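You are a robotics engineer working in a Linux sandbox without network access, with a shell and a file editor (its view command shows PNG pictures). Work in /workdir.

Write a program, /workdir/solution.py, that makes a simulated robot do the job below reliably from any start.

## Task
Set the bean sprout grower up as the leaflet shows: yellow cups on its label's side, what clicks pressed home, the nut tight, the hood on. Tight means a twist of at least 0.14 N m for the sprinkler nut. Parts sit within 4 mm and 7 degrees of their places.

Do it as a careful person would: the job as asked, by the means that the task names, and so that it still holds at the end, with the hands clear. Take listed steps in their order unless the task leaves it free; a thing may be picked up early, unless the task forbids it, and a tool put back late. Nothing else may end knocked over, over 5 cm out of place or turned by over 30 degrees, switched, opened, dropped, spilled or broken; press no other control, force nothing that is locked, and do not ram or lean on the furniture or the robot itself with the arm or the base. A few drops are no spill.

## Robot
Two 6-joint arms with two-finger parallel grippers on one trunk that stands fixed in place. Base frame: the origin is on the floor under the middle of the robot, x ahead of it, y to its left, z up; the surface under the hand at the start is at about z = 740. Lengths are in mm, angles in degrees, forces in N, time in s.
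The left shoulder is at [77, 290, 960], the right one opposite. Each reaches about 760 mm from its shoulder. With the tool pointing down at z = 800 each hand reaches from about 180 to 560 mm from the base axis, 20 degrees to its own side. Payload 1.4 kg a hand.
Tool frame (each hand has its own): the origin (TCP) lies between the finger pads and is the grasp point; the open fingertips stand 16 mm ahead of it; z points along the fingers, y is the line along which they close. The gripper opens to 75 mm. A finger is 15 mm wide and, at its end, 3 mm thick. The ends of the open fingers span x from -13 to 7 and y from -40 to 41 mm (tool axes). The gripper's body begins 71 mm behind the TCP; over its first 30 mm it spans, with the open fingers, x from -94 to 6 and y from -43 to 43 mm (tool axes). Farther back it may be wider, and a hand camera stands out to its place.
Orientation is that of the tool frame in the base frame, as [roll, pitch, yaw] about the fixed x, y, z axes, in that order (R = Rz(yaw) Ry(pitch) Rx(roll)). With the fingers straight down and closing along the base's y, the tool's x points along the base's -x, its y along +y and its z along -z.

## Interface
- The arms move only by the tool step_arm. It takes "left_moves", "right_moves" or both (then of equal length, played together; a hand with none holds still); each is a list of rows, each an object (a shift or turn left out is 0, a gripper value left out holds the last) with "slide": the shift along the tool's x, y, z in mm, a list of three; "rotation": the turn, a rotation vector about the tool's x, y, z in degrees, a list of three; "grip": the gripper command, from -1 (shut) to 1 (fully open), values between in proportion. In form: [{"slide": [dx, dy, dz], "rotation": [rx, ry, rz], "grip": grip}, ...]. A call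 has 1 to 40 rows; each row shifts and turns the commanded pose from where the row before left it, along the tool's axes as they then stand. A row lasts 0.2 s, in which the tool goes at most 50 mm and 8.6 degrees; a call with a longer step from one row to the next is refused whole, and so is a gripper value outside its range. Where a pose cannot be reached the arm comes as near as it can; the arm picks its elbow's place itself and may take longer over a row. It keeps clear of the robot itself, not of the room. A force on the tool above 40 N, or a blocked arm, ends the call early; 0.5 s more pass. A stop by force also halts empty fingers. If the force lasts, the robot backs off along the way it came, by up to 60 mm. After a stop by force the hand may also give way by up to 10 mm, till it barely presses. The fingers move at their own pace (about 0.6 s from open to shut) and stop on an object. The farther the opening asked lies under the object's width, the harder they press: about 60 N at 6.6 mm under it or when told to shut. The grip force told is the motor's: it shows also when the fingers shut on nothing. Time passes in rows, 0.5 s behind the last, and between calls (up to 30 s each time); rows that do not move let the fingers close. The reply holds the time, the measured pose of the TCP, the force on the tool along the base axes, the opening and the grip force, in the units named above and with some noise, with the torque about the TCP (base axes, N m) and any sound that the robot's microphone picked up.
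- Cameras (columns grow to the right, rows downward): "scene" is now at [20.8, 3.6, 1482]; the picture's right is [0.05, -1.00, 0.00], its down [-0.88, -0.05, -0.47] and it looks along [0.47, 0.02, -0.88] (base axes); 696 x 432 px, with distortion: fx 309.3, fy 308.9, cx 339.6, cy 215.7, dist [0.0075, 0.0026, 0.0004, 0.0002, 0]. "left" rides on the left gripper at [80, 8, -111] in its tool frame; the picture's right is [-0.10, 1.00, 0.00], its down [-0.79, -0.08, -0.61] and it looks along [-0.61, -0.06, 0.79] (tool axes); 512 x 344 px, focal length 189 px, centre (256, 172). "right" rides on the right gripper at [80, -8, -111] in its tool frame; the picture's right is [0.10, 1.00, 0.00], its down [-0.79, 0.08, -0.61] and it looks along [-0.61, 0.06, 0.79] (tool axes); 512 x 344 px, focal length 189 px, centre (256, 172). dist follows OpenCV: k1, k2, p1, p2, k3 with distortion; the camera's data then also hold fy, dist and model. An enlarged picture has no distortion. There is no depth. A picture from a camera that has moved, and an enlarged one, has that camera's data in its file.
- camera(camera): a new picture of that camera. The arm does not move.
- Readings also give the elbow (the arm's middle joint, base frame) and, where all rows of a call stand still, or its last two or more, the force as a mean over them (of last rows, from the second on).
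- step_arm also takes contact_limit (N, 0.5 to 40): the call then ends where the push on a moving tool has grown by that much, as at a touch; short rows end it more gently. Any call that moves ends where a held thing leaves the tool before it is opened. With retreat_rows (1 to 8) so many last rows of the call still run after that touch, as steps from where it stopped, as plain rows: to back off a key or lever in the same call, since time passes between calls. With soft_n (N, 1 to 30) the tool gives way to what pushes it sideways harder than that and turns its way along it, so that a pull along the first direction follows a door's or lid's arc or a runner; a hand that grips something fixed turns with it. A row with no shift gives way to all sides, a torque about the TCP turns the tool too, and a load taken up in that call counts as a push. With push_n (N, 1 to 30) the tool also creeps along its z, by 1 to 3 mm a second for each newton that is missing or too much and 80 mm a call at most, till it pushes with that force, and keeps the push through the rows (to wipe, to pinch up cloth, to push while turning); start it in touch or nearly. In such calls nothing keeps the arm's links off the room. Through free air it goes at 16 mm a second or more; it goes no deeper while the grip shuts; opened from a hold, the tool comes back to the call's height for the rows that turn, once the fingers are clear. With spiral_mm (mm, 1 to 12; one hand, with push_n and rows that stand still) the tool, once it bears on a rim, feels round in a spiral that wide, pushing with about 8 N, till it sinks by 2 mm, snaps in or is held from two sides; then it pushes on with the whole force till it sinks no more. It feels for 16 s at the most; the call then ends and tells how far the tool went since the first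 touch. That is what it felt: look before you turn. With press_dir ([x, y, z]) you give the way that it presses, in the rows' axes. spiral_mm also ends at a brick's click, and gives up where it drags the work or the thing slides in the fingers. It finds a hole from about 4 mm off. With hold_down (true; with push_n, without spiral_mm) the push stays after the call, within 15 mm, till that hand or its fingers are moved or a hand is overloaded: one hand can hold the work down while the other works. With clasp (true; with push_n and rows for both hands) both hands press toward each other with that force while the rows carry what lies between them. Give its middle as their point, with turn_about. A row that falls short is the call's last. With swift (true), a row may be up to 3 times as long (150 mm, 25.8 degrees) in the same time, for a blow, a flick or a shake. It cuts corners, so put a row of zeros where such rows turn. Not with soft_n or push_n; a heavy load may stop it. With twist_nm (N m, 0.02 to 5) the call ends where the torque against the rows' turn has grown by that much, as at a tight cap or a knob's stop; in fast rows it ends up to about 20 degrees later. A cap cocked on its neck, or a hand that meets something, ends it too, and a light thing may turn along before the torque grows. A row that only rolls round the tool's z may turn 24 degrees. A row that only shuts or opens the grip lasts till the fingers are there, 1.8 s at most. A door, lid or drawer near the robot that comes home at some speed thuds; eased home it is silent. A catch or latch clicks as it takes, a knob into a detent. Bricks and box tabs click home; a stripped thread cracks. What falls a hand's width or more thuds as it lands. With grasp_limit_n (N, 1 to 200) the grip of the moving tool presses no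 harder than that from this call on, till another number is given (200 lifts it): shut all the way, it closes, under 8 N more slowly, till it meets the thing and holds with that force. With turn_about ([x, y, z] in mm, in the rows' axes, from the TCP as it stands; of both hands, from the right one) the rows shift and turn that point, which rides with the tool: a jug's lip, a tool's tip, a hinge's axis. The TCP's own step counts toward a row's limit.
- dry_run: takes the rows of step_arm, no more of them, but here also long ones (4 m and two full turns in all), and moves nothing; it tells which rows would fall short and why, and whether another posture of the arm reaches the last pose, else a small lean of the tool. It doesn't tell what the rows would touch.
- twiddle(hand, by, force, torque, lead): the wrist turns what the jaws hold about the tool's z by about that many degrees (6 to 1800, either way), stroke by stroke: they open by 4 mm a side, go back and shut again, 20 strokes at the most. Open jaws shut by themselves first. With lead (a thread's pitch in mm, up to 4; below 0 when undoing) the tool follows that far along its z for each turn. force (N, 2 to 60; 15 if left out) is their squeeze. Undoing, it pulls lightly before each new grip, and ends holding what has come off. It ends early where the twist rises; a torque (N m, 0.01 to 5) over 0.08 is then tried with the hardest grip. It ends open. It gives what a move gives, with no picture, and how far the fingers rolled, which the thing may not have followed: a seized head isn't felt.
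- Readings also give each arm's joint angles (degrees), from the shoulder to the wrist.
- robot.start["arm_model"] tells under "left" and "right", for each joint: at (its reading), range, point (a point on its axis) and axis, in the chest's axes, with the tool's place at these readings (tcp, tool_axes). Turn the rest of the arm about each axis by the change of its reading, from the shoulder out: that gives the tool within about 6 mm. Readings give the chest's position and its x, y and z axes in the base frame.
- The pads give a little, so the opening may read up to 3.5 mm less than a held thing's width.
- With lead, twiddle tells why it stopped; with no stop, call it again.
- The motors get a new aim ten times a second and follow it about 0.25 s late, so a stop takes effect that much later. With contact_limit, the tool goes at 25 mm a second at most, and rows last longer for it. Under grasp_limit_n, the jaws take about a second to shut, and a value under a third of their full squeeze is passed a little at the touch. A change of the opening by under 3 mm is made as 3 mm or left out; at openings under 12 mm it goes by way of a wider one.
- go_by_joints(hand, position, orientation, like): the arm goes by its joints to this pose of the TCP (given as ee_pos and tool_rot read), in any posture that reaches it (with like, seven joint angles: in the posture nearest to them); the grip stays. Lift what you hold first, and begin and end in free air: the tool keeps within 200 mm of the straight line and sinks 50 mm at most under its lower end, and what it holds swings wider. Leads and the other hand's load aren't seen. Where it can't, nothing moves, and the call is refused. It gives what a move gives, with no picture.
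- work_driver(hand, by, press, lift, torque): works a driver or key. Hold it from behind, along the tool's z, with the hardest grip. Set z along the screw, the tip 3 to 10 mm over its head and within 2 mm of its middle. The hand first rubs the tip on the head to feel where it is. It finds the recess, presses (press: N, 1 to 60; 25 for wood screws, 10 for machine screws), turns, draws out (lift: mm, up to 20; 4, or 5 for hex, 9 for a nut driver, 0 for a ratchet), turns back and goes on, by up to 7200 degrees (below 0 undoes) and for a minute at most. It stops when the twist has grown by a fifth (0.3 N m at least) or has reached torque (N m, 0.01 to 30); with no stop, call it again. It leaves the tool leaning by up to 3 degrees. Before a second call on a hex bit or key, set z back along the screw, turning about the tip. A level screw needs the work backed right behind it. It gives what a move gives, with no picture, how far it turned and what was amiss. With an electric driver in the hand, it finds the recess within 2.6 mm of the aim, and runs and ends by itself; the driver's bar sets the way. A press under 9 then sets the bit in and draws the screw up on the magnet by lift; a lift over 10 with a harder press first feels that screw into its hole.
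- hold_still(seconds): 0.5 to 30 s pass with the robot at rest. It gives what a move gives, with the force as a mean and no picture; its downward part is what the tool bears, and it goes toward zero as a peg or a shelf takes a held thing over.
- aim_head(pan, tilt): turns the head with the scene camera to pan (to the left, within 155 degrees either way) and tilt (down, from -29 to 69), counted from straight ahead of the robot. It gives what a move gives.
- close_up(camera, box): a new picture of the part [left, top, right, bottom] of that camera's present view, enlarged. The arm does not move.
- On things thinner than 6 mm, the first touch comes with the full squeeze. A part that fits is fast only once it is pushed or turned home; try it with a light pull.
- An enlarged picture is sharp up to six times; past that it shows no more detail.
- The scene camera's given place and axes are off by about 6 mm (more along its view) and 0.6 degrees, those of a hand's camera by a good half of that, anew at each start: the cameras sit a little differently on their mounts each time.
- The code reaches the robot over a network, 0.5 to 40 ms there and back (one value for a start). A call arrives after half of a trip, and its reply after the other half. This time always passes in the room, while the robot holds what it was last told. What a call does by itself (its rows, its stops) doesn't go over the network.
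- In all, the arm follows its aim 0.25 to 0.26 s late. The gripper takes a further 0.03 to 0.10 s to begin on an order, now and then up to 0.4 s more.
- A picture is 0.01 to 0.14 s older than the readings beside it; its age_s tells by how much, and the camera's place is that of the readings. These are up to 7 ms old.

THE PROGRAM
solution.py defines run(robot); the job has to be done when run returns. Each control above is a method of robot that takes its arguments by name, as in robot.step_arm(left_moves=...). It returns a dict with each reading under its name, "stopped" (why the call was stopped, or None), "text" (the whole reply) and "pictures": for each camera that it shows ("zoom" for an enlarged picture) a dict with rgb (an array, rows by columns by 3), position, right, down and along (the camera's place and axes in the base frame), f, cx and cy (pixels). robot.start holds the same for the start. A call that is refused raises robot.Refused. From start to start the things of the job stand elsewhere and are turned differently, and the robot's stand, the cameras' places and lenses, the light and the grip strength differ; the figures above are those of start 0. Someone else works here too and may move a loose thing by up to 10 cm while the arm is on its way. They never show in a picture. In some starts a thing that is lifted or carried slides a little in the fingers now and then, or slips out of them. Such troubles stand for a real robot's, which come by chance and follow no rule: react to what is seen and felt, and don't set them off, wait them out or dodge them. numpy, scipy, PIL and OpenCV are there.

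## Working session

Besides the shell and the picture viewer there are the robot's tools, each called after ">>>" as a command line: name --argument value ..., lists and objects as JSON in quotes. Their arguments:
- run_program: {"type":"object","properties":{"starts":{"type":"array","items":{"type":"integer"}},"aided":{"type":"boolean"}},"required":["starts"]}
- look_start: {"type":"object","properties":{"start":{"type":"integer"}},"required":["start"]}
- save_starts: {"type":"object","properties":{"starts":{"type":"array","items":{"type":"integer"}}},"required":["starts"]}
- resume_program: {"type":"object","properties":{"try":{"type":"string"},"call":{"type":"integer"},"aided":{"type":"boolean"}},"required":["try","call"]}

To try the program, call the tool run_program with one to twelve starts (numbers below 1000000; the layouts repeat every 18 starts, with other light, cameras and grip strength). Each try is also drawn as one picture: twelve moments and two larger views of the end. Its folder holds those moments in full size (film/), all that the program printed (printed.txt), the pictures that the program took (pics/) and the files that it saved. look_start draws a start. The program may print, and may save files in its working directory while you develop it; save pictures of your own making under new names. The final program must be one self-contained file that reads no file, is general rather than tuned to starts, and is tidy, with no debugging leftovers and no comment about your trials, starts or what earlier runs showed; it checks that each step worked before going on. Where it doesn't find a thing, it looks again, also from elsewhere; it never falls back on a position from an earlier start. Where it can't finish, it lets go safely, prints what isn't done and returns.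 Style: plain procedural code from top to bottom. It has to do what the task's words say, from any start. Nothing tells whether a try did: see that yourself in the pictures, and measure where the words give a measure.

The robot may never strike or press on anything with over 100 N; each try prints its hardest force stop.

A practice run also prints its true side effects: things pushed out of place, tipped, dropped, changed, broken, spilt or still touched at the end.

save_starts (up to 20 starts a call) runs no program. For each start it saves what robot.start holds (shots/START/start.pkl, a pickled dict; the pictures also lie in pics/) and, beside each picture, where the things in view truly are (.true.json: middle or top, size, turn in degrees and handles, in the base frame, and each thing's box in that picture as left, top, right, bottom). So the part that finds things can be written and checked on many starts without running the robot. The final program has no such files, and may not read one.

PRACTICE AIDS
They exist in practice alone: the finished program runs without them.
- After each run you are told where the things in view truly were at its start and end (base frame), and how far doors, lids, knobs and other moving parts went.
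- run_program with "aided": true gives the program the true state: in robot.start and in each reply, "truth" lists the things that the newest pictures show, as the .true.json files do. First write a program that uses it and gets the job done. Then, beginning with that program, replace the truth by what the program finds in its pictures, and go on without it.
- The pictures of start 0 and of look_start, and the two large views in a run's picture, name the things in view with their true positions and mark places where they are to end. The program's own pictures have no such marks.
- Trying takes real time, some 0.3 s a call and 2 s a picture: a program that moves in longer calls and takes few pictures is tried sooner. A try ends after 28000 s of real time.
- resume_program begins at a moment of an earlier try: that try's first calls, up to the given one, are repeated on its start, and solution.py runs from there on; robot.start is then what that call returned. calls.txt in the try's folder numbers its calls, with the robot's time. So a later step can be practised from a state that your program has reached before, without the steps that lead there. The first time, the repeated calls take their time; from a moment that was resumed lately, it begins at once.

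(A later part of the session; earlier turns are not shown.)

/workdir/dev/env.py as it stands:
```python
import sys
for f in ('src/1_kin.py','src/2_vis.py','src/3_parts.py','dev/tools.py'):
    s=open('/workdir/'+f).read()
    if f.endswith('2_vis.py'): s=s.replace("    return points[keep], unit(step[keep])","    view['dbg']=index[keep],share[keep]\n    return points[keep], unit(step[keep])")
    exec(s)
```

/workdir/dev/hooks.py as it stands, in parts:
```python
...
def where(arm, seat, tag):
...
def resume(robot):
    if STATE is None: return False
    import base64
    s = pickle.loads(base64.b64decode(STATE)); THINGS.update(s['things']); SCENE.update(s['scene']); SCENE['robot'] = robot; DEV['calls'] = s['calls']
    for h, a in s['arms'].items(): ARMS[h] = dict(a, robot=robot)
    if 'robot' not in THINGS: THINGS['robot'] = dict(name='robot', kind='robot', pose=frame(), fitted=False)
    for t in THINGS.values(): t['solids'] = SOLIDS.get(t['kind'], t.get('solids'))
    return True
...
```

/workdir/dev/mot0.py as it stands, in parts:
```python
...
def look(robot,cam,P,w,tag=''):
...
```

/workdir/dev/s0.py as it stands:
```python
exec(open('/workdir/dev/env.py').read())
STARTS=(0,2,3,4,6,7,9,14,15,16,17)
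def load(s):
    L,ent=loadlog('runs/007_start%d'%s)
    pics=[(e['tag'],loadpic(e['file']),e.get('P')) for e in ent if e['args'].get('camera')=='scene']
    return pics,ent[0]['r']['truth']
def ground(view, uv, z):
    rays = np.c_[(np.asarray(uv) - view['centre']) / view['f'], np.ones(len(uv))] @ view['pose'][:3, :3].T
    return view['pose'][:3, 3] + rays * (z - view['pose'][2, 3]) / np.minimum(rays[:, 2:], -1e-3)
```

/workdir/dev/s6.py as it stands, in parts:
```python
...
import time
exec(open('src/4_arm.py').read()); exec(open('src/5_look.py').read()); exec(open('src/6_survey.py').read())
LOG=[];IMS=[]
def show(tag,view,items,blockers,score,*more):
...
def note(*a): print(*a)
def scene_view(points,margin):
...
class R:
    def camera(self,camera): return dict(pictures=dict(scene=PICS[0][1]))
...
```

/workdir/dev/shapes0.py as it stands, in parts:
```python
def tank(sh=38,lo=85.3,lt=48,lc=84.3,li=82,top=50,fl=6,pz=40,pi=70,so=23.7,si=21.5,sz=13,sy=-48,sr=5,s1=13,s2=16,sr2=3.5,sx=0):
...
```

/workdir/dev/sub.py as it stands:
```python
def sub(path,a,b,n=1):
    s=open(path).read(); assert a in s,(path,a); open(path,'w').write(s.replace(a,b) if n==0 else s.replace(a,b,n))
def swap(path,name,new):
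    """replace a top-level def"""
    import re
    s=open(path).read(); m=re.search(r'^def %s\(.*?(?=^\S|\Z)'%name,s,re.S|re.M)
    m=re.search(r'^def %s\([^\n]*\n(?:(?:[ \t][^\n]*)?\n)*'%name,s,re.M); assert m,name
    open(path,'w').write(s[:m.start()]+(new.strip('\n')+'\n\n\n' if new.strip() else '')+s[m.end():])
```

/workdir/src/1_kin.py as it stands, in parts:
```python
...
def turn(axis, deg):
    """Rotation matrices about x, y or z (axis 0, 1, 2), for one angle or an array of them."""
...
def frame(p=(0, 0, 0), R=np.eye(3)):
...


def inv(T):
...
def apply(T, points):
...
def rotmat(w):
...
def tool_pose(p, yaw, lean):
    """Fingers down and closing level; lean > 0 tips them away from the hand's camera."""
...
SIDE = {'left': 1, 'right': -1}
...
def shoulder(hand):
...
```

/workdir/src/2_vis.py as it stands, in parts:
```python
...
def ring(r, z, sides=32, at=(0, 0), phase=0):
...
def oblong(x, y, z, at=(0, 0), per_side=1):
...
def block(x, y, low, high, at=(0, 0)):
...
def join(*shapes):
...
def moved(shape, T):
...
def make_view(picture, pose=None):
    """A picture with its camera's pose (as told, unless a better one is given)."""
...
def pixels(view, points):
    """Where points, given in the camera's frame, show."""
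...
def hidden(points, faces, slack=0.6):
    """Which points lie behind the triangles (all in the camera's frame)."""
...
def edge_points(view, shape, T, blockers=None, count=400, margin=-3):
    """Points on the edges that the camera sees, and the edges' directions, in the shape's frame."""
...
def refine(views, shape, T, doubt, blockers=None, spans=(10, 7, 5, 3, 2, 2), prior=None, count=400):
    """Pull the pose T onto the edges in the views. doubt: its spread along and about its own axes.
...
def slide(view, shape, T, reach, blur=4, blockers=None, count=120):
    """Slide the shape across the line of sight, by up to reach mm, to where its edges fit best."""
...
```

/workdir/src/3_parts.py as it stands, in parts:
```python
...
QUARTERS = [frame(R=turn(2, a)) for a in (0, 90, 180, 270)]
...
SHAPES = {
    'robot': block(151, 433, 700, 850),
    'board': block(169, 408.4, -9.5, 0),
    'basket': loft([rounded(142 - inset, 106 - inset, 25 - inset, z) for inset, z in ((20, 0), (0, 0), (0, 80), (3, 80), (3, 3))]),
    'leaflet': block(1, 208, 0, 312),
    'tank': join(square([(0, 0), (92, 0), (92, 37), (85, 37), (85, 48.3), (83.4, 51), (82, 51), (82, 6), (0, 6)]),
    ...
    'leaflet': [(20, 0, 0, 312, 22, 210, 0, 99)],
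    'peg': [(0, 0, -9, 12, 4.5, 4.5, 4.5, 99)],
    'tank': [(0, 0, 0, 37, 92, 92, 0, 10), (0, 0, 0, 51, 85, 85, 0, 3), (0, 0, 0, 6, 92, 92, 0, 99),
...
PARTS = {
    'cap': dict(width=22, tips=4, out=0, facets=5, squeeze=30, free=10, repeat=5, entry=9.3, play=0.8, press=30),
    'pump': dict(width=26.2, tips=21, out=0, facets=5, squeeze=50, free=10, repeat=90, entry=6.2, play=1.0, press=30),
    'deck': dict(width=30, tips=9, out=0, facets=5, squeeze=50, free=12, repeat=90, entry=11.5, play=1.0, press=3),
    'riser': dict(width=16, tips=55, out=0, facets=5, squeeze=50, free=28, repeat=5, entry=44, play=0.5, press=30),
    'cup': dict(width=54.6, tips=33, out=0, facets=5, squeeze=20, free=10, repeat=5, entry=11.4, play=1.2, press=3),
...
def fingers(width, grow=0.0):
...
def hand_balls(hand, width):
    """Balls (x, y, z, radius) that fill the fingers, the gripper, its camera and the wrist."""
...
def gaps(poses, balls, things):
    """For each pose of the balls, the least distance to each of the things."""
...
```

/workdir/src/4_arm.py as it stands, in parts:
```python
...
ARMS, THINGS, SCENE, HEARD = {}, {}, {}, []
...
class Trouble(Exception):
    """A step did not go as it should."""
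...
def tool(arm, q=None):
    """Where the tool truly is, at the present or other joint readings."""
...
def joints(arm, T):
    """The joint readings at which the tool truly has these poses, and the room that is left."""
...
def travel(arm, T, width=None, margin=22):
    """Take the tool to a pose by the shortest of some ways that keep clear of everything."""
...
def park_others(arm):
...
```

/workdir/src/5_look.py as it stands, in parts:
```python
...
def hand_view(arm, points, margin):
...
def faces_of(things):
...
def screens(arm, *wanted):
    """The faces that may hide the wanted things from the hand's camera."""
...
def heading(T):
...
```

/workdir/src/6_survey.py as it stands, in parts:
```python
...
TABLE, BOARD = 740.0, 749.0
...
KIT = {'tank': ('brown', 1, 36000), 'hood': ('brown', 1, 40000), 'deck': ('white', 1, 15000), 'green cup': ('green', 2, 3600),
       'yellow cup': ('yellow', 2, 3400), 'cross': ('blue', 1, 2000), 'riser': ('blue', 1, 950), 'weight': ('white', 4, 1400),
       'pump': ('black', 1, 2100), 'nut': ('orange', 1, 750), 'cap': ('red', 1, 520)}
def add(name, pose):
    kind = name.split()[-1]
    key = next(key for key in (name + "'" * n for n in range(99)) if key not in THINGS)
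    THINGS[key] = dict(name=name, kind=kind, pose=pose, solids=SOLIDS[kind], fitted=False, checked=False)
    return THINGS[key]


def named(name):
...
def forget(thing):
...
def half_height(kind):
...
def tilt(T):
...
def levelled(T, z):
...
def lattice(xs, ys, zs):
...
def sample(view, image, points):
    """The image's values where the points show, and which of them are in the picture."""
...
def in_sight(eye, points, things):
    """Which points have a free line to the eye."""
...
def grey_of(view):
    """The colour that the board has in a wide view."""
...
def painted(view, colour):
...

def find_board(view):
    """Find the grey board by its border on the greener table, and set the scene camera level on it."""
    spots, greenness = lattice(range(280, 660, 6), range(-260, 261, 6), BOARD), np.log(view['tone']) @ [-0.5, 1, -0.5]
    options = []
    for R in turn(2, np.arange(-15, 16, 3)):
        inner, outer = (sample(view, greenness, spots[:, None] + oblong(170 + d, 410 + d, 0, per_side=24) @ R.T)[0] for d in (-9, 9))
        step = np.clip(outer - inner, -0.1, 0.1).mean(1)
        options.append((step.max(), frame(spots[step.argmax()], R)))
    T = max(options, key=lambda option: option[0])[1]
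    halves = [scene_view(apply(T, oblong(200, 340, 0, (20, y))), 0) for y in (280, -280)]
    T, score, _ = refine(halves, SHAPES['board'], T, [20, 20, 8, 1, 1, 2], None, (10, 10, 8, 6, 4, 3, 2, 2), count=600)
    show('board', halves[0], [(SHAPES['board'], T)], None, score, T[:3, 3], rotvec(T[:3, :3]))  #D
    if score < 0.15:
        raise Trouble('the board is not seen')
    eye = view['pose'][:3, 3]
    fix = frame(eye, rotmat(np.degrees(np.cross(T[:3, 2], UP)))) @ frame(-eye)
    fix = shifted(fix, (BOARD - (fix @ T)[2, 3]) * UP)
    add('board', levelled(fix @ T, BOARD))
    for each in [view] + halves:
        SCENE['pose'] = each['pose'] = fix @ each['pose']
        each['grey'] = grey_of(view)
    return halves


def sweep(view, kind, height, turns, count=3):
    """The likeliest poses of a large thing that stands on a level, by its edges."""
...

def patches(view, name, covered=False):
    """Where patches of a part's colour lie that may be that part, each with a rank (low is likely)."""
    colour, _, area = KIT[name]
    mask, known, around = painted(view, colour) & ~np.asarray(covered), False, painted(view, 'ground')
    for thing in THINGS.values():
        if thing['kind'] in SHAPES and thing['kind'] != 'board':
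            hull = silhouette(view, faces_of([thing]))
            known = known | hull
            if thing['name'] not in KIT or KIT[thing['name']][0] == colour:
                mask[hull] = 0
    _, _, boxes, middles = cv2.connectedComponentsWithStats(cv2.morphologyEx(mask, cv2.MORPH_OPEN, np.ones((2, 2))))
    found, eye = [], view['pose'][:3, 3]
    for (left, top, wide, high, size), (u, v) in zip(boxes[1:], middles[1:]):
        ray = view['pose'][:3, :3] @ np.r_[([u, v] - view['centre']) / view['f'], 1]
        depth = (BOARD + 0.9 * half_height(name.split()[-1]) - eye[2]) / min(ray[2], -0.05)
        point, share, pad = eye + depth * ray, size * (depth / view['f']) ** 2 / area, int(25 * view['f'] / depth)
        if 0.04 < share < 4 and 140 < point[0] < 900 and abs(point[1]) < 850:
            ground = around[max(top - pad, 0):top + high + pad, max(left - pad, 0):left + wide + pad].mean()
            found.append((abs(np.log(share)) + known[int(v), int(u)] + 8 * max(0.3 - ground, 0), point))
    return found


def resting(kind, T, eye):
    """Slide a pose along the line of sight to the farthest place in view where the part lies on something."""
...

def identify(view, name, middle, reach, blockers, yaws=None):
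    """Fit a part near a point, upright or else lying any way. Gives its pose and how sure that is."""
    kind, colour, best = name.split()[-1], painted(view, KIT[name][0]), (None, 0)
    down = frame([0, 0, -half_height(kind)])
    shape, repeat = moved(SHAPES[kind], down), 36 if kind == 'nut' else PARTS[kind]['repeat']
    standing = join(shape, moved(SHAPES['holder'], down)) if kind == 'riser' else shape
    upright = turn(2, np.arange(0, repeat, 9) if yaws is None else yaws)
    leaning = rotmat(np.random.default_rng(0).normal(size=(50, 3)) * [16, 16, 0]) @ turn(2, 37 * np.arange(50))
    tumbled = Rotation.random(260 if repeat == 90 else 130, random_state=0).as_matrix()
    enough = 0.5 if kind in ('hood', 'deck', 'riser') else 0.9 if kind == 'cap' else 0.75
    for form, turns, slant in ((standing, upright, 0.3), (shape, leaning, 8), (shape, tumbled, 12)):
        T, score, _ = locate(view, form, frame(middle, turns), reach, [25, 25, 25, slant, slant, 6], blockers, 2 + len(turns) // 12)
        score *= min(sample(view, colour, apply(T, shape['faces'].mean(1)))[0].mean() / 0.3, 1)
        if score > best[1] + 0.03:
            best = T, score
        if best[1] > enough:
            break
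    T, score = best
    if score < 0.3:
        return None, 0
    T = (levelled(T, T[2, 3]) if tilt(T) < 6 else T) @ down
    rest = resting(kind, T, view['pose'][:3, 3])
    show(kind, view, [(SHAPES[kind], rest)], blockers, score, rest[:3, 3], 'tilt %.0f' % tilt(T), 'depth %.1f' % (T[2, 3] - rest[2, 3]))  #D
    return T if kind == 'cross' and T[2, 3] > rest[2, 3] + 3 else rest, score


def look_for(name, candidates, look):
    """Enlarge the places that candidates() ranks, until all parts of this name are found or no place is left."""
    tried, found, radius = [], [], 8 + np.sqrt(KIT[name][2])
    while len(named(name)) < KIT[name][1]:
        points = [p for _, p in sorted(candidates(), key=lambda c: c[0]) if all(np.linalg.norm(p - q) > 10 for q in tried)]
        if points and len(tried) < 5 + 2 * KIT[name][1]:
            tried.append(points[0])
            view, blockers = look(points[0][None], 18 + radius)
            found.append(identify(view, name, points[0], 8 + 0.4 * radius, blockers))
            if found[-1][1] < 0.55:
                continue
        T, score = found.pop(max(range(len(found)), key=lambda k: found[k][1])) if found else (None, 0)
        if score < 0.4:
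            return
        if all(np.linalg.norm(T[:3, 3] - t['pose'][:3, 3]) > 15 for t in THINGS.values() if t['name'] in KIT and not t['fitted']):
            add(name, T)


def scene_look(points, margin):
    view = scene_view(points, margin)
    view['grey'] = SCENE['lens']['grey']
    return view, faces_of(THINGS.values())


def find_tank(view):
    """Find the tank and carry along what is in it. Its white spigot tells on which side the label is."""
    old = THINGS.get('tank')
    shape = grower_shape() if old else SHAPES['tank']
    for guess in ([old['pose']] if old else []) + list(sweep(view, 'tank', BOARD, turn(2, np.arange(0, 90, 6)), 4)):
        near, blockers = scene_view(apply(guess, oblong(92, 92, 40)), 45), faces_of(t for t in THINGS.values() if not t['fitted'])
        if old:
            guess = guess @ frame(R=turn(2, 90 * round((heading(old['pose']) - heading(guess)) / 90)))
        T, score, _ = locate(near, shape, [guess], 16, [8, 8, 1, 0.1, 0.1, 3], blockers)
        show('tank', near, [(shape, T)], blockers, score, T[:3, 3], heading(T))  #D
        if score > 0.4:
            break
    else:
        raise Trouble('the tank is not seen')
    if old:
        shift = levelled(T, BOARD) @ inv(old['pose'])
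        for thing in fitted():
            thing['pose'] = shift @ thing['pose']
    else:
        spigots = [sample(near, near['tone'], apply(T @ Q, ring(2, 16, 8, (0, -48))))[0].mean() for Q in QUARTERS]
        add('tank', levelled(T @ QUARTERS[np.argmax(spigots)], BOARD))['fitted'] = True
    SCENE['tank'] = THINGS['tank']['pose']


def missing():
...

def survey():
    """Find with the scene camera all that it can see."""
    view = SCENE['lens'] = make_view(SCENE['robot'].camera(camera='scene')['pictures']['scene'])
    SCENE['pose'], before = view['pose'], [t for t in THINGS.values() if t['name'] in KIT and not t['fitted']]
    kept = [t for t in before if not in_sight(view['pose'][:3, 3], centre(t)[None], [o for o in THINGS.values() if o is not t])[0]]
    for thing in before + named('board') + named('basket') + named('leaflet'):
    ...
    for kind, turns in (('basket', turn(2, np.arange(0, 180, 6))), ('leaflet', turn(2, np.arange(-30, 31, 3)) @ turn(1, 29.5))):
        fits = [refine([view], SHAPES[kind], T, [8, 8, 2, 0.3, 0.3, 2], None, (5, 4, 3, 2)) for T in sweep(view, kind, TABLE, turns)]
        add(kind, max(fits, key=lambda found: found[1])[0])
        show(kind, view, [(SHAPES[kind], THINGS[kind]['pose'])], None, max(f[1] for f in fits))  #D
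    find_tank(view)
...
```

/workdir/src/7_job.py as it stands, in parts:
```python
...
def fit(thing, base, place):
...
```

```bash
cd /workdir && cat > /tmp/e.py <<'EOF'
exec(open('/workdir/dev/sub.py').read())
swap('src/2_vis.py','locate','''
def fits(view, shape, guesses, reach, doubt, blockers=None, keep=3, blur=4):
    """The fits that start from the likeliest of the guesses."""
    found = sorted((slide(view, shape, T, reach, blur, blockers) for T in guesses), key=lambda r: -r[1])
    return [refine([view], shape, T, doubt, blockers, (2 * blur, 2 * blur, 6, 4, 3, 3, 2, 2), count=250) for T, _ in found[:keep]]


def locate(view, shape, guesses, reach, doubt, blockers=None, keep=3, blur=4):
    return max(fits(view, shape, guesses, reach, doubt, blockers, keep, blur), key=lambda r: r[1])
''')
sub('src/6_survey.py','''        T, score, _ = locate(view, form, frame(middle, turns), reach, [25, 25, 25, slant, slant, 6], blockers, 2 + len(turns) // 12)
        score *= min(sample(view, colour, apply(T, shape['faces'].mean(1)))[0].mean() / 0.3, 1)
        if score > best[1] + 0.03:
            best = T, score
        if best[1] > enough:
            break
    T, score = best
''','''        for T, score, _ in fits(view, form, frame(middle, turns), reach, [25, 25, 25, slant, slant, 6], blockers, 2 + len(turns) // 12):
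            score *= min(sample(view, colour, apply(T, shape['faces'].mean(1)))[0].mean() / 0.3, 1)
            drawn = pixels(view, apply(inv(view['pose']) @ T, edge_points(view, form, T, blockers, 900)[0]))
            found.append((score * len(np.unique(drawn // 4, axis=0)) ** 0.5 * (1 - slant / 150), score, T))
        _, score, T = max(found, key=lambda fit: fit[0])
        if score > enough:
            break
    if kind in ('weight', 'cap'): note(kind, ' | '.join('%.1f %.2f %.0f' % (m, s, tilt(T)) for m, s, T in [max(found, key=lambda f: f[0]), max(found, key=lambda f: f[0] * (f[2][:3, 2] @ T[:3, 2] < 0.9))]))  #D
''')
sub('src/6_survey.py',"kind, colour, best = name.split()[-1], painted(view, KIT[name][0]), (None, 0)","kind, colour, found = name.split()[-1], painted(view, KIT[name][0]), []")
sub('src/6_survey.py',"        fits = [refine([view], SHAPES[kind], T, [8, 8, 2, 0.3, 0.3, 2], None, (5, 4, 3, 2)) for T in sweep(view, kind, TABLE, turns)]\n        add(kind, max(fits, key=lambda found: found[1])[0])\n        show(kind, view, [(SHAPES[kind], THINGS[kind]['pose'])], None, max(f[1] for f in fits))  #D",
"        found = [refine([view], SHAPES[kind], T, [8, 8, 2, 0.3, 0.3, 2], None, (5, 4, 3, 2)) for T in sweep(view, kind, TABLE, turns)]\n        add(kind, max(found, key=lambda fit: fit[1])[0])\n        show(kind, view, [(SHAPES[kind], THINGS[kind]['pose'])], None, max(f[1] for f in found))  #D")
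EOF
python3 /tmp/e.py; (python3 dev/s6.py 0 2 3 4 6 7 > /tmp/o1 2>&1 & python3 dev/s6.py 9 14 15 16 17 > /tmp/o2 2>&1; wait; cat /tmp/o1 /tmp/o2 | grep -v "^weight 0.0" | tr '\n' ';' | sed 's/\];/]\n/g')
```

```text
weight 8.9 0.67 0 | 7.5 0.75 133;weight 11.1 0.89 24 | 6.1 0.44 0;weight 8.7 0.66 0 | 7.8 0.78 138;weight 9.3 0.69 0 | 8.0 0.79 179;cap 8.6 0.89 0 | 7.2 0.78 180;0 board off [-6.3  0.3  0. ] -0.02 tank [59.6 -0.4  0. ] 0.1 missing [] pics 21 29s ;     ['cross [ 4. -3. -8.] tilt 0/0']
weight 9.4 0.69 0 | 7.3 0.73 177;weight 9.2 0.71 0 | 7.8 0.78 154;weight 1.7 0.16 89 | 1.6 0.19 22;weight 9.0 0.70 0 | 7.9 0.79 146;weight 7.3 0.61 19 | 7.1 0.71 160;cap 7.9 0.88 90 | 7.2 0.76 90;2 board off [ 0.1 -8.1  0. ] -0.47 tank [59.8  1.3  0. ] 0.0 missing [] pics 21 19s ;     []
weight 1.6 0.19 111 | 0.2 0.02 3;weight 9.3 0.72 0 | 7.7 0.79 179;weight 9.3 0.74 0 | 7.6 0.78 144;weight 8.7 0.70 0 | 7.7 0.81 146;weight 8.2 0.70 21 | 6.5 0.69 163;cap 7.0 0.85 89 | 5.2 0.67 49;3 board off [-1.5  0.4  0. ] 0.15 tank [60.9  1.3  0. ] -0.0 missing [] pics 22 23s ;     ['cross [ 1. -1. -4.] tilt 0/0']
weight 8.8 0.65 0 | 7.5 0.75 139;weight 8.9 0.72 1 | 7.6 0.77 138;weight 7.1 0.55 1 | 5.6 0.54 136;weight 9.0 0.70 0 | 7.4 0.77 140;weight 2.5 0.25 110 | 1.2 0.12 146;weight 2.5 0.23 126 | 0.2 0.03 79;weight 4.0 0.38 158 | 3.4 0.31 50;weight 2.3 0.34 52 | 0.1 0.01 13;weight 4.6 0.64 65 | 1.9 0.21 142;cap 8.3 0.84 0 | 6.8 0.74 179;4 board off [14.7 -6.6  0. ] -0.34 tank [56.6  4.2  0. ] -0.3 missing [] pics 25 32s ;     ['weight [ 26. -66.   2.] tilt 0/0', 'yellow cup [-1.  6.  0.] tilt 0/0', 'green cup [-1.  7.  0.] tilt 0/0', 'weight [-1.  4.  2.] tilt 0/0', 'weight [-1.  5.  2.] tilt 0/0', 'cross [ 2.  5. -8.] tilt 0/0', 'hood [-2.  6.  1.] tilt 0/0', 'cap [-0.  6. -0.] tilt 0/0',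 'nut [0. 5. 0.] tilt 0/0']
weight 8.6 0.71 0 | 5.5 0.59 172;weight 7.7 0.66 0 | 5.7 0.58 171;weight 8.2 0.68 0 | 6.9 0.74 179;weight 8.2 0.68 0 | 6.9 0.75 122;cap 7.6 0.90 0 | 7.6 0.90 0;6 board off [3.7 5.2 0. ] 0.35 tank [60.  -0.3  0. ] -0.0 missing [] pics 18 15s ;     ['cross [ 5. -3. -8.] tilt 0/0']
weight 11.4 0.87 20 | 5.9 0.40 0;weight 9.9 0.71 0 | 7.8 0.73 135;weight 11.8 0.90 25 | 7.3 0.50 0;weight 9.4 0.66 0 | 8.2 0.75 141;cap 3.8 0.51 1 | 3.7 0.53 43;7 board off [-4.2 -3.9  0. ] 0.23 tank [61.6  1.5  0. ] 0.0 missing [] pics 18 17s ;     []
weight 8.0 0.65 0 | 7.2 0.76 180;weight 8.7 0.68 0 | 7.4 0.75 179;weight 9.1 0.71 0 | 7.4 0.76 138;weight 8.9 0.69 0 | 7.8 0.79 179;cap 7.2 0.85 89 | 5.5 0.67 51;9 board off [ 0.  -2.4  0. ] 0.19 tank [59.3  1.2  0. ] -0.1 missing [] pics 19 18s ;     ['nut [-2.  4.  5.] tilt 16/16']
weight 9.5 0.66 0 | 8.0 0.73 131;weight 9.6 0.69 0 | 7.7 0.73 133;weight 8.9 0.62 0 | 8.2 0.75 139;weight 9.0 0.62 0 | 8.4 0.76 143;cap 9.5 0.88 0 | 7.8 0.77 180;14 board off [ 0.6 -0.7  0. ] -0.02 tank [59.8  1.6  0. ] -0.1 missing [] pics 19 17s ;     []
weight 9.3 0.67 0 | 7.6 0.73 180;weight 9.1 0.67 0 | 5.9 0.55 172;weight 8.8 0.66 0 | 7.7 0.73 132;weight 11.2 0.91 21 | 5.5 0.39 0;cap 9.0 0.91 180 | 7.9 0.78 0;15 board off [ 0.4 -6.9  0. ] -0.18 tank [59.1  1.5  0. ] 0.0 missing [] pics 20 20s ;     []
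weight 8.1 0.67 0 | 7.0 0.75 179;weight 8.0 0.68 0 | 5.8 0.65 136;weight 2.6 0.25 135 | 2.2 0.31 96;weight 8.5 0.70 0 | 6.9 0.74 131;weight 8.5 0.74 24 | 8.1 0.85 146;cap 7.6 0.88 0 | 6.4 0.77 179;16 board off [ 1.8 -2.8  0. ] 0.32 tank [58.   0.2  0. ] -0.2 missing [] pics 20 19s ;     ['cross [ 4. -2. -8.] tilt 0/0']
weight 8.7 0.69 0 | 7.3 0.75 131;weight 9.0 0.69 0 | 7.7 0.77 179;weight 8.8 0.68 0 | 7.4 0.75 180;weight 8.3 0.64 0 | 7.3 0.73 126;cap 7.7 0.87 0 | 6.2 0.75 180;17 board off [-12.1 -18.4   0. ] -1.08 tank [59.9  1.4  0. ] -0.2 missing [] pics 20 22s ;     ['cross [ 3. -0. -4.] tilt 0/0']
```

```bash
cd /workdir; cat dev/r1.py; cat > /tmp/b.py <<'EOF'
exec(open('/workdir/dev/s0.py').read())
FIX=pickle.load(open('dev/fix2.pkl','rb'))
for s in STARTS:
    pics,truth=load(s); v=make_view(pics[0][1]); v['pose']=FIX[s][0]@v['pose']
    col=np.log(v['tone'][:,300:400].mean((1,2))); d=col[2:]-col[:-2]
    out=[]
    for r in range(300,425):
        if d[r]<-0.08 and d[r]<=d[r-1] and d[r]<d[r+1]: out.append((ground(v,[(350,r+1)],850)[0,0].round(0),round(float(d[r]),2)))
    print(s,v['pose'][:3,3],out)
EOF
python3 /tmp/b.py
```

```text
exec(open('/workdir/dev/env.py').read())
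exec(open('/workdir/src/4_arm.py').read()); exec(open('/workdir/src/7_job.py').read())
for h in SIDE: ARMS[h]=dict(hand=h,bias=np.zeros(9),mount=CAM[h])
yaws=np.arange(-180,180,3)
for x,y in ((430,0),(430,100),(430,-100),(480,0),(480,-50),(530,0),(530,50),(530,-50),(580,0)):
    print(x,y)
    for h in SIDE:
        out=[]
        for lean in range(10,60,5):
            P=frame([x,y,749+120])@grip_pose('nut',yaws,np.full(len(yaws),lean))
            ok=joints(ARMS[h],P)[1]>5
            out.append('%d:%s'%(lean,'%d..%d(%d)'%(yaws[ok].min(),yaws[ok].max(),ok.sum()*3) if ok.any() else '-'))
        print('  nut',h,' '.join(out))
    out=[]
    for lean in range(10,66,5):
        r=np.min([joints(ARMS['right'],frame([x,y,749+z])@grip_pose('hood',yaws,np.full(len(yaws),lean)))[1] for z in (37,150)],0)
        out.append('%d:%.0f'%(lean,r.max()))
    print('  hood room',' '.join(out))
0 [  35.22   -0.43 1478.33] [(np.float64(222.0), -0.15), (np.float64(193.0), -0.54), (np.float64(165.0), -0.18)]
2 [  28.24    2.43 1483.39] [(np.float64(178.0), -0.14), (np.float64(164.0), -0.39)]
3 [  28.74   -4.57 1484.73] [(np.float64(206.0), -0.12), (np.float64(177.0), -0.19), (np.float64(164.0), -0.23)]
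4 [  23.64   -6.29 1495.91] [(np.float64(178.0), -0.19), (np.float64(164.0), -0.26)]
6 [  26.33   -2.36 1487.49] [(np.float64(209.0), -0.08), (np.float64(165.0), -0.11)]
7 [  30.73    0.48 1486.79] [(np.float64(221.0), -0.2), (np.float64(191.0), -0.52)]
9 [  27.87   -1.4  1486.87] [(np.float64(177.0), -0.22), (np.float64(164.0), -0.3)]
14 [  25.12   -4.21 1487.97] [(np.float64(220.0), -0.25), (np.float64(191.0), -0.57), (np.float64(164.0), -0.11)]
15 [  25.64    1.39 1486.52] [(np.float64(232.0), -0.29), (np.float64(227.0), -0.26)]
16 [  29.15    5.17 1487.53] [(np.float64(163.0), -0.17)]
17 [  39.71    6.85 1492.39] [(np.float64(236.0), -0.25), (np.float64(164.0), -0.16)]
```

```bash
cd /workdir && cat > /tmp/e.py <<'EOF'
exec(open('/workdir/dev/sub.py').read())
S='src/6_survey.py'
sub('src/3_parts.py',"'robot': block(151, 433, 700, 850)","'robot': block(163, 443, 700, 860)")
sub(S,", fitted=False, checked=False)",", fitted=False)")
swap(S,'identify','''
def identify(view, name, middle, reach, blockers, yaws=None):
    """Fit a part near a point, upright or else lying any way. Gives its pose and how sure that is."""
    kind, colour, found = name.split()[-1], painted(view, KIT[name][0]), []
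    down = frame([0, 0, -half_height(kind)])
    shape, repeat = moved(SHAPES[kind], down), 36 if kind == 'nut' else PARTS[kind]['repeat']
    standing = join(shape, moved(SHAPES['holder'], down)) if kind == 'riser' else shape
    upright = turn(2, np.arange(0, repeat, 9) if yaws is None else yaws)
    leaning = rotmat(np.random.default_rng(0).normal(size=(50, 3)) * [16, 16, 0]) @ turn(2, 37 * np.arange(50))
    tumbled = Rotation.random(260 if repeat == 90 else 130, random_state=0).as_matrix()
    enough = 0.55 if kind in ('hood', 'deck', 'riser') else 0.92 if kind == 'cap' else 0.75
    depth = 0.03 * np.linalg.norm(middle - view['pose'][:3, 3]) + 8

    def drawn(form, T, blockers):
        return len(np.unique(pixels(view, apply(inv(view['pose']) @ T, edge_points(view, form, T, blockers, 900)[0])) // 4, axis=0))

    for form, turns, slant in ((standing, upright, 0.3), (shape, leaning, 8), (shape, tumbled, 12)):
        for T, score, _ in fits(view, form, frame(middle, turns), reach, [depth] * 3 + [slant, slant, 6], blockers, 2 + len(turns) // 12):
            length = drawn(form, T, blockers)
            score *= min(sample(view, colour, apply(T, shape['faces'].mean(1)))[0].mean() / 0.3, 1)
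            score *= min(length / (0.5 * drawn(form, T, None) + 10), 1)
            found.append((score * length ** 0.5 * (1 - slant / 120), score, T))
        _, score, T = max(found, key=lambda fit: fit[0])
        if score > enough:
            break
    if kind == 'cross' and tilt(T) > 90:
        T = T @ frame(R=turn(0, 180))
    T = (levelled(T, T[2, 3]) if tilt(T) < 6 else T) @ down
    rest = resting(kind, T, view['pose'][:3, 3])
    show(kind, view, [(SHAPES[kind], rest)], blockers, score, rest[:3, 3], 'tilt %.0f' % tilt(T), 'depth %.1f' % (T[2, 3] - rest[2, 3]))  #D
    return T if kind == 'cross' and T[2, 3] > rest[2, 3] else rest, score - 0.2 * (kind == 'cap')
''')
swap(S,'look_for','''
def look_for(name, views, look, least):
    """Enlarge the likeliest patches in the views, until all parts of this name are found or no patch is left."""
    tried, radius = [], 8 + np.sqrt(KIT[name][2])
    while name in missing() and len(tried) < 3 + 2 * KIT[name][1]:
        ranked = sorted((patch for view in views for patch in patches(view, name)), key=lambda patch: patch[0])
        points = [point for _, point in ranked if all(np.linalg.norm(point - other) > 12 for other in tried)]
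        if not points:
            return
        tried.append(points[0])
        view, blockers = look(points[0][None], 18 + radius)
        view['grey'] = views[0]['grey']
        T, score = identify(view, name, points[0], 8 + 0.4 * radius, blockers)
        if score > least and all(np.linalg.norm(T[:3, 3] - other['pose'][:3, 3]) > 15 for other in named(name)):
            add(name, T)
''')
swap(S,'scene_look','''
def scene_look(points, margin):
    return scene_view(points, margin), faces_of(THINGS.values())
''')
sub(S,'def patches(view, name, covered=False):','def patches(view, name):')
sub(S,"painted(view, colour) & ~np.asarray(covered), False,","painted(view, colour), False,")
swap(S,'find_tank','''
def find_tank(view):
    """Find the tank. Its white spigot tells on which side the label is."""
    for guess in sweep(view, 'tank', BOARD, turn(2, np.arange(0, 90, 6)), 4):
        near, blockers = scene_look(apply(guess, oblong(92, 92, 40)), 45)
        T, score, _ = locate(near, SHAPES['tank'], [guess], 16, [8, 8, 1, 0.1, 0.1, 3], blockers)
        show('tank', near, [(SHAPES['tank'], T)], blockers, score, T[:3, 3], heading(T))  #D
        if score > 0.4:
            spigots = [sample(near, near['tone'], apply(T @ Q, ring(2, 16, 8, (0, -48))))[0].mean() for Q in QUARTERS]
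            SCENE['tank'] = levelled(T @ QUARTERS[np.argmax(spigots)], BOARD)
            add('tank', SCENE['tank'])['fitted'] = True
            return
    raise Trouble('the tank is not seen')
''')
swap(S,'survey','''
def find_furniture(view):
    for kind, turns in (('basket', turn(2, np.arange(0, 180, 6))), ('leaflet', turn(2, np.arange(-30, 31, 3)) @ turn(1, 29.5))):
        found = [refine([view], SHAPES[kind], T, [8, 8, 2, 0.3, 0.3, 2], None, (5, 4, 3, 2)) for T in sweep(view, kind, TABLE, turns)]
        T, score, _ = max(found, key=lambda fit: fit[1])
        show(kind, view, [(SHAPES[kind], T)], None, score)  #D
        if score > 0.35:
            add(kind, T)


def survey(least):
    """Find the loose parts afresh with the scene camera, and the first time all that stands fixed."""
    view = SCENE['lens'] = make_view(SCENE['robot'].camera(camera='scene')['pictures']['scene'], SCENE.get('pose'))
    for thing in [t for t in THINGS.values() if t['name'] in KIT and not t['fitted']]:
        forget(thing)
    if 'board' not in THINGS:
        find_board(view)
        find_furniture(view)
    if 'tank' not in THINGS:
        find_tank(view)
    view['grey'] = grey_of(view)
    for name in [name for name in missing() if name in ('hood', 'deck')]:
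        for guess in sweep(view, name, BOARD, turn(2, np.arange(0, 90, 6))):
            middle = apply(guess, [0, 0, half_height(name)])
            near, blockers = scene_look(middle[None], 150)
            T, score = identify(dict(near, grey=view['grey']), name, middle, 16, blockers, [heading(guess)])
            if score > least:
                add(name, T)
                break
    views = [dict(half, grey=view['grey']) for half in halves(THINGS['board']['pose'])]
    for name in missing():
        look_for(name, views, scene_look, least)
    for name, stand in (('riser', 'holder'), ('cross', 'peg')):
        for thing in named(name):
            if stand not in THINGS and tilt(thing['pose']) < 6 and thing['pose'][2, 3] < BOARD + 14:
                add(stand, levelled(thing['pose'], BOARD))


def look_about(arm, least):
    """Look for the missing parts with a hand's camera, from where it is."""
    view = hand_view(arm, tool(arm)[None, :3, 3], 999)
    view['grey'] = grey_of(view)
    for name in missing():
        look_for(name, [view], lambda points, margin: (hand_view(arm, points, margin), screens(arm)), least)


def search():
    """Take a hand's camera to where it sees what the scene camera does not, and then over all the rest."""
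    things = [t for t in THINGS.values() if t['kind'] not in ('table', 'board')]
    spots = apply(THINGS['board']['pose'], lattice(range(-195, 200, 30), range(-540, 601, 30), 14))
    spots = spots[gaps(frame(spots), np.zeros((1, 4)), things).min(1) > 0]
    worth = np.where(in_sight(SCENE['pose'][:3, 3], spots, things), 0.03, 1) * (1 + 2 * (np.abs(spots - spots.mean(0))[:, 1] < 450))
    options = []
    for arm in ARMS.values():
        points = lattice(range(270, 600, 80), SIDE[arm['hand']] * np.arange(0, 600, 110), 950)
        out = points - shoulder(arm['hand'])
        poses = np.concatenate([tool_pose(points, np.degrees(np.arctan2(out[:, 1], out[:, 0])) + swing, -5) for swing in (-50, 0, 50)])
        for T in poses[(joints(arm, poses)[1] > 8) & (gaps(poses, hand_balls(arm['hand'], 75), things).min(1) > 35)]:
            eye = T @ arm['mount']
            seen = apply(inv(eye), spots)
            shown = (np.abs(seen[:, :2]) < seen[:, 2:] * [1.15, 0.75]).all(1) & (np.linalg.norm(seen, axis=1) < 400)
            shown[shown] = in_sight(eye[:3, 3], spots[shown], things) & ~hidden(seen[shown], apply(inv(arm['mount']), fingers(75, 4)['faces']))
            options.append((arm, T, shown))
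    for k in range(6):
        if not missing():
            return
        arm, T, shown = max(options, key=lambda option: worth[option[2]].sum())
        note('search', missing(), arm['hand'], T[:3, 3], heading(T), worth[shown].sum(), worth.sum())  #D
        worth[shown] *= 0.02
        park_others(arm)
        travel(arm, T, 75, 35)
        look_about(arm, 0.55 - 0.02 * k)
''')
sub(S,'''def find_board(view):''','''def halves(board):
    return [scene_view(apply(board, oblong(200, 340, 0, (20, y))), 0) for y in (280, -280)]


def find_board(view):''')
sub(S,'''    T = max(options, key=lambda option: option[0])[1]
    halves = [scene_view(apply(T, oblong(200, 340, 0, (20, y))), 0) for y in (280, -280)]
    T, score, _ = refine(halves, SHAPES['board'], T, [20, 20, 8, 1, 1, 2], None, (10, 10, 8, 6, 4, 3, 2, 2), count=600)
    show('board', halves[0],''','''    T, SCENE['pose'] = max(options, key=lambda option: option[0])[1], view['pose']
    T, score, _ = refine(halves(T), SHAPES['board'], T, [20, 20, 8, 1, 1, 2], faces_of([THINGS['robot']]),
                         (10, 10, 8, 6, 4, 3, 2, 2), count=600)
    show('board', view,''')
sub(S,'''    for each in [view] + halves:
        SCENE['pose'] = each['pose'] = fix @ each['pose']
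        each['grey'] = grey_of(view)
    return halves
''','''    SCENE['pose'] = view['pose'] = fix @ view['pose']
''')
sub('src/3_parts.py',"'peg': [(0, 0, -9, 12, 4.5, 4.5, 4.5, 99)]","'peg': [(0, 0, 0, 20, 4.5, 4.5, 4.5, 99)]")
sub('dev/s6.py','    survey()\n','    survey(0.55)\n')
EOF
python3 /tmp/e.py; (python3 dev/s6.py 0 2 3 4 6 7 > /tmp/o1 2>&1 & python3 dev/s6.py 9 14 15 16 17 > /tmp/o2 2>&1; wait; cat /tmp/o1 /tmp/o2 )
```

```text
0 board off [-6.3  0.3  0. ] -0.02 tank [59.6 -0.4  0. ] 0.1 missing [] pics 23 34s 
     ['cross [ 3. -2. -6.] tilt 0/0']
2 board off [ 0.1 -8.1  0. ] -0.47 tank [59.8  1.3  0. ] 0.0 missing [] pics 23 19s 
     []
3 board off [-1.5  0.4  0. ] 0.15 tank [60.9  1.3  0. ] -0.0 missing [] pics 25 29s 
     ['cross [ 1. -1. -4.] tilt 0/0']
4 board off [14.7 -6.6  0. ] -0.34 tank [56.6  4.2  0. ] -0.3 missing ['weight'] pics 27 35s 
     ['weight [ 26. -66.   2.] tilt 0/0', 'yellow cup [-1.  6.  0.] tilt 0/0', 'green cup [-1.  7.  0.] tilt 0/0', 'weight [-1.  4.  2.] tilt 0/0', 'weight [-1.  5.  2.] tilt 0/0', 'cross [ 2.  5. -8.] tilt 0/0', 'hood [-2.  6.  1.] tilt 0/0', 'cap [-0.  6.  0.] tilt 0/0', 'nut [0. 5. 1.] tilt 0/0']
6 board off [3.7 5.2 0. ] 0.35 tank [60.  -0.3  0. ] -0.0 missing [] pics 20 18s 
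     ['cross [ 4. -2. -7.] tilt 0/0']
7 board off [-4.2 -3.9  0. ] 0.23 tank [61.6  1.5  0. ] 0.0 missing ['cap'] pics 20 19s 
     []
9 board off [ 0.  -2.4  0. ] 0.19 tank [59.3  1.2  0. ] -0.1 missing [] pics 22 24s 
     ['nut [-2.  4.  4.] tilt 16/16']
14 board off [ 0.6 -0.7  0. ] -0.02 tank [59.8  1.6  0. ] -0.1 missing [] pics 21 22s 
     []
15 board off [ 0.4 -6.9  0. ] -0.18 tank [59.1  1.5  0. ] 0.0 missing [] pics 22 25s 
     []
16 board off [ 1.8 -2.8  0. ] 0.32 tank [58.   0.2  0. ] -0.2 missing [] pics 22 24s 
     ['cross [ 4. -2. -8.] tilt 0/0']
17 board off [-12.1 -18.4   0. ] -1.08 tank [59.9  1.4  0. ] -0.2 missing [] pics 21 23s 
     ['cross [ 3. -0. -4.] tilt 0/0']
```

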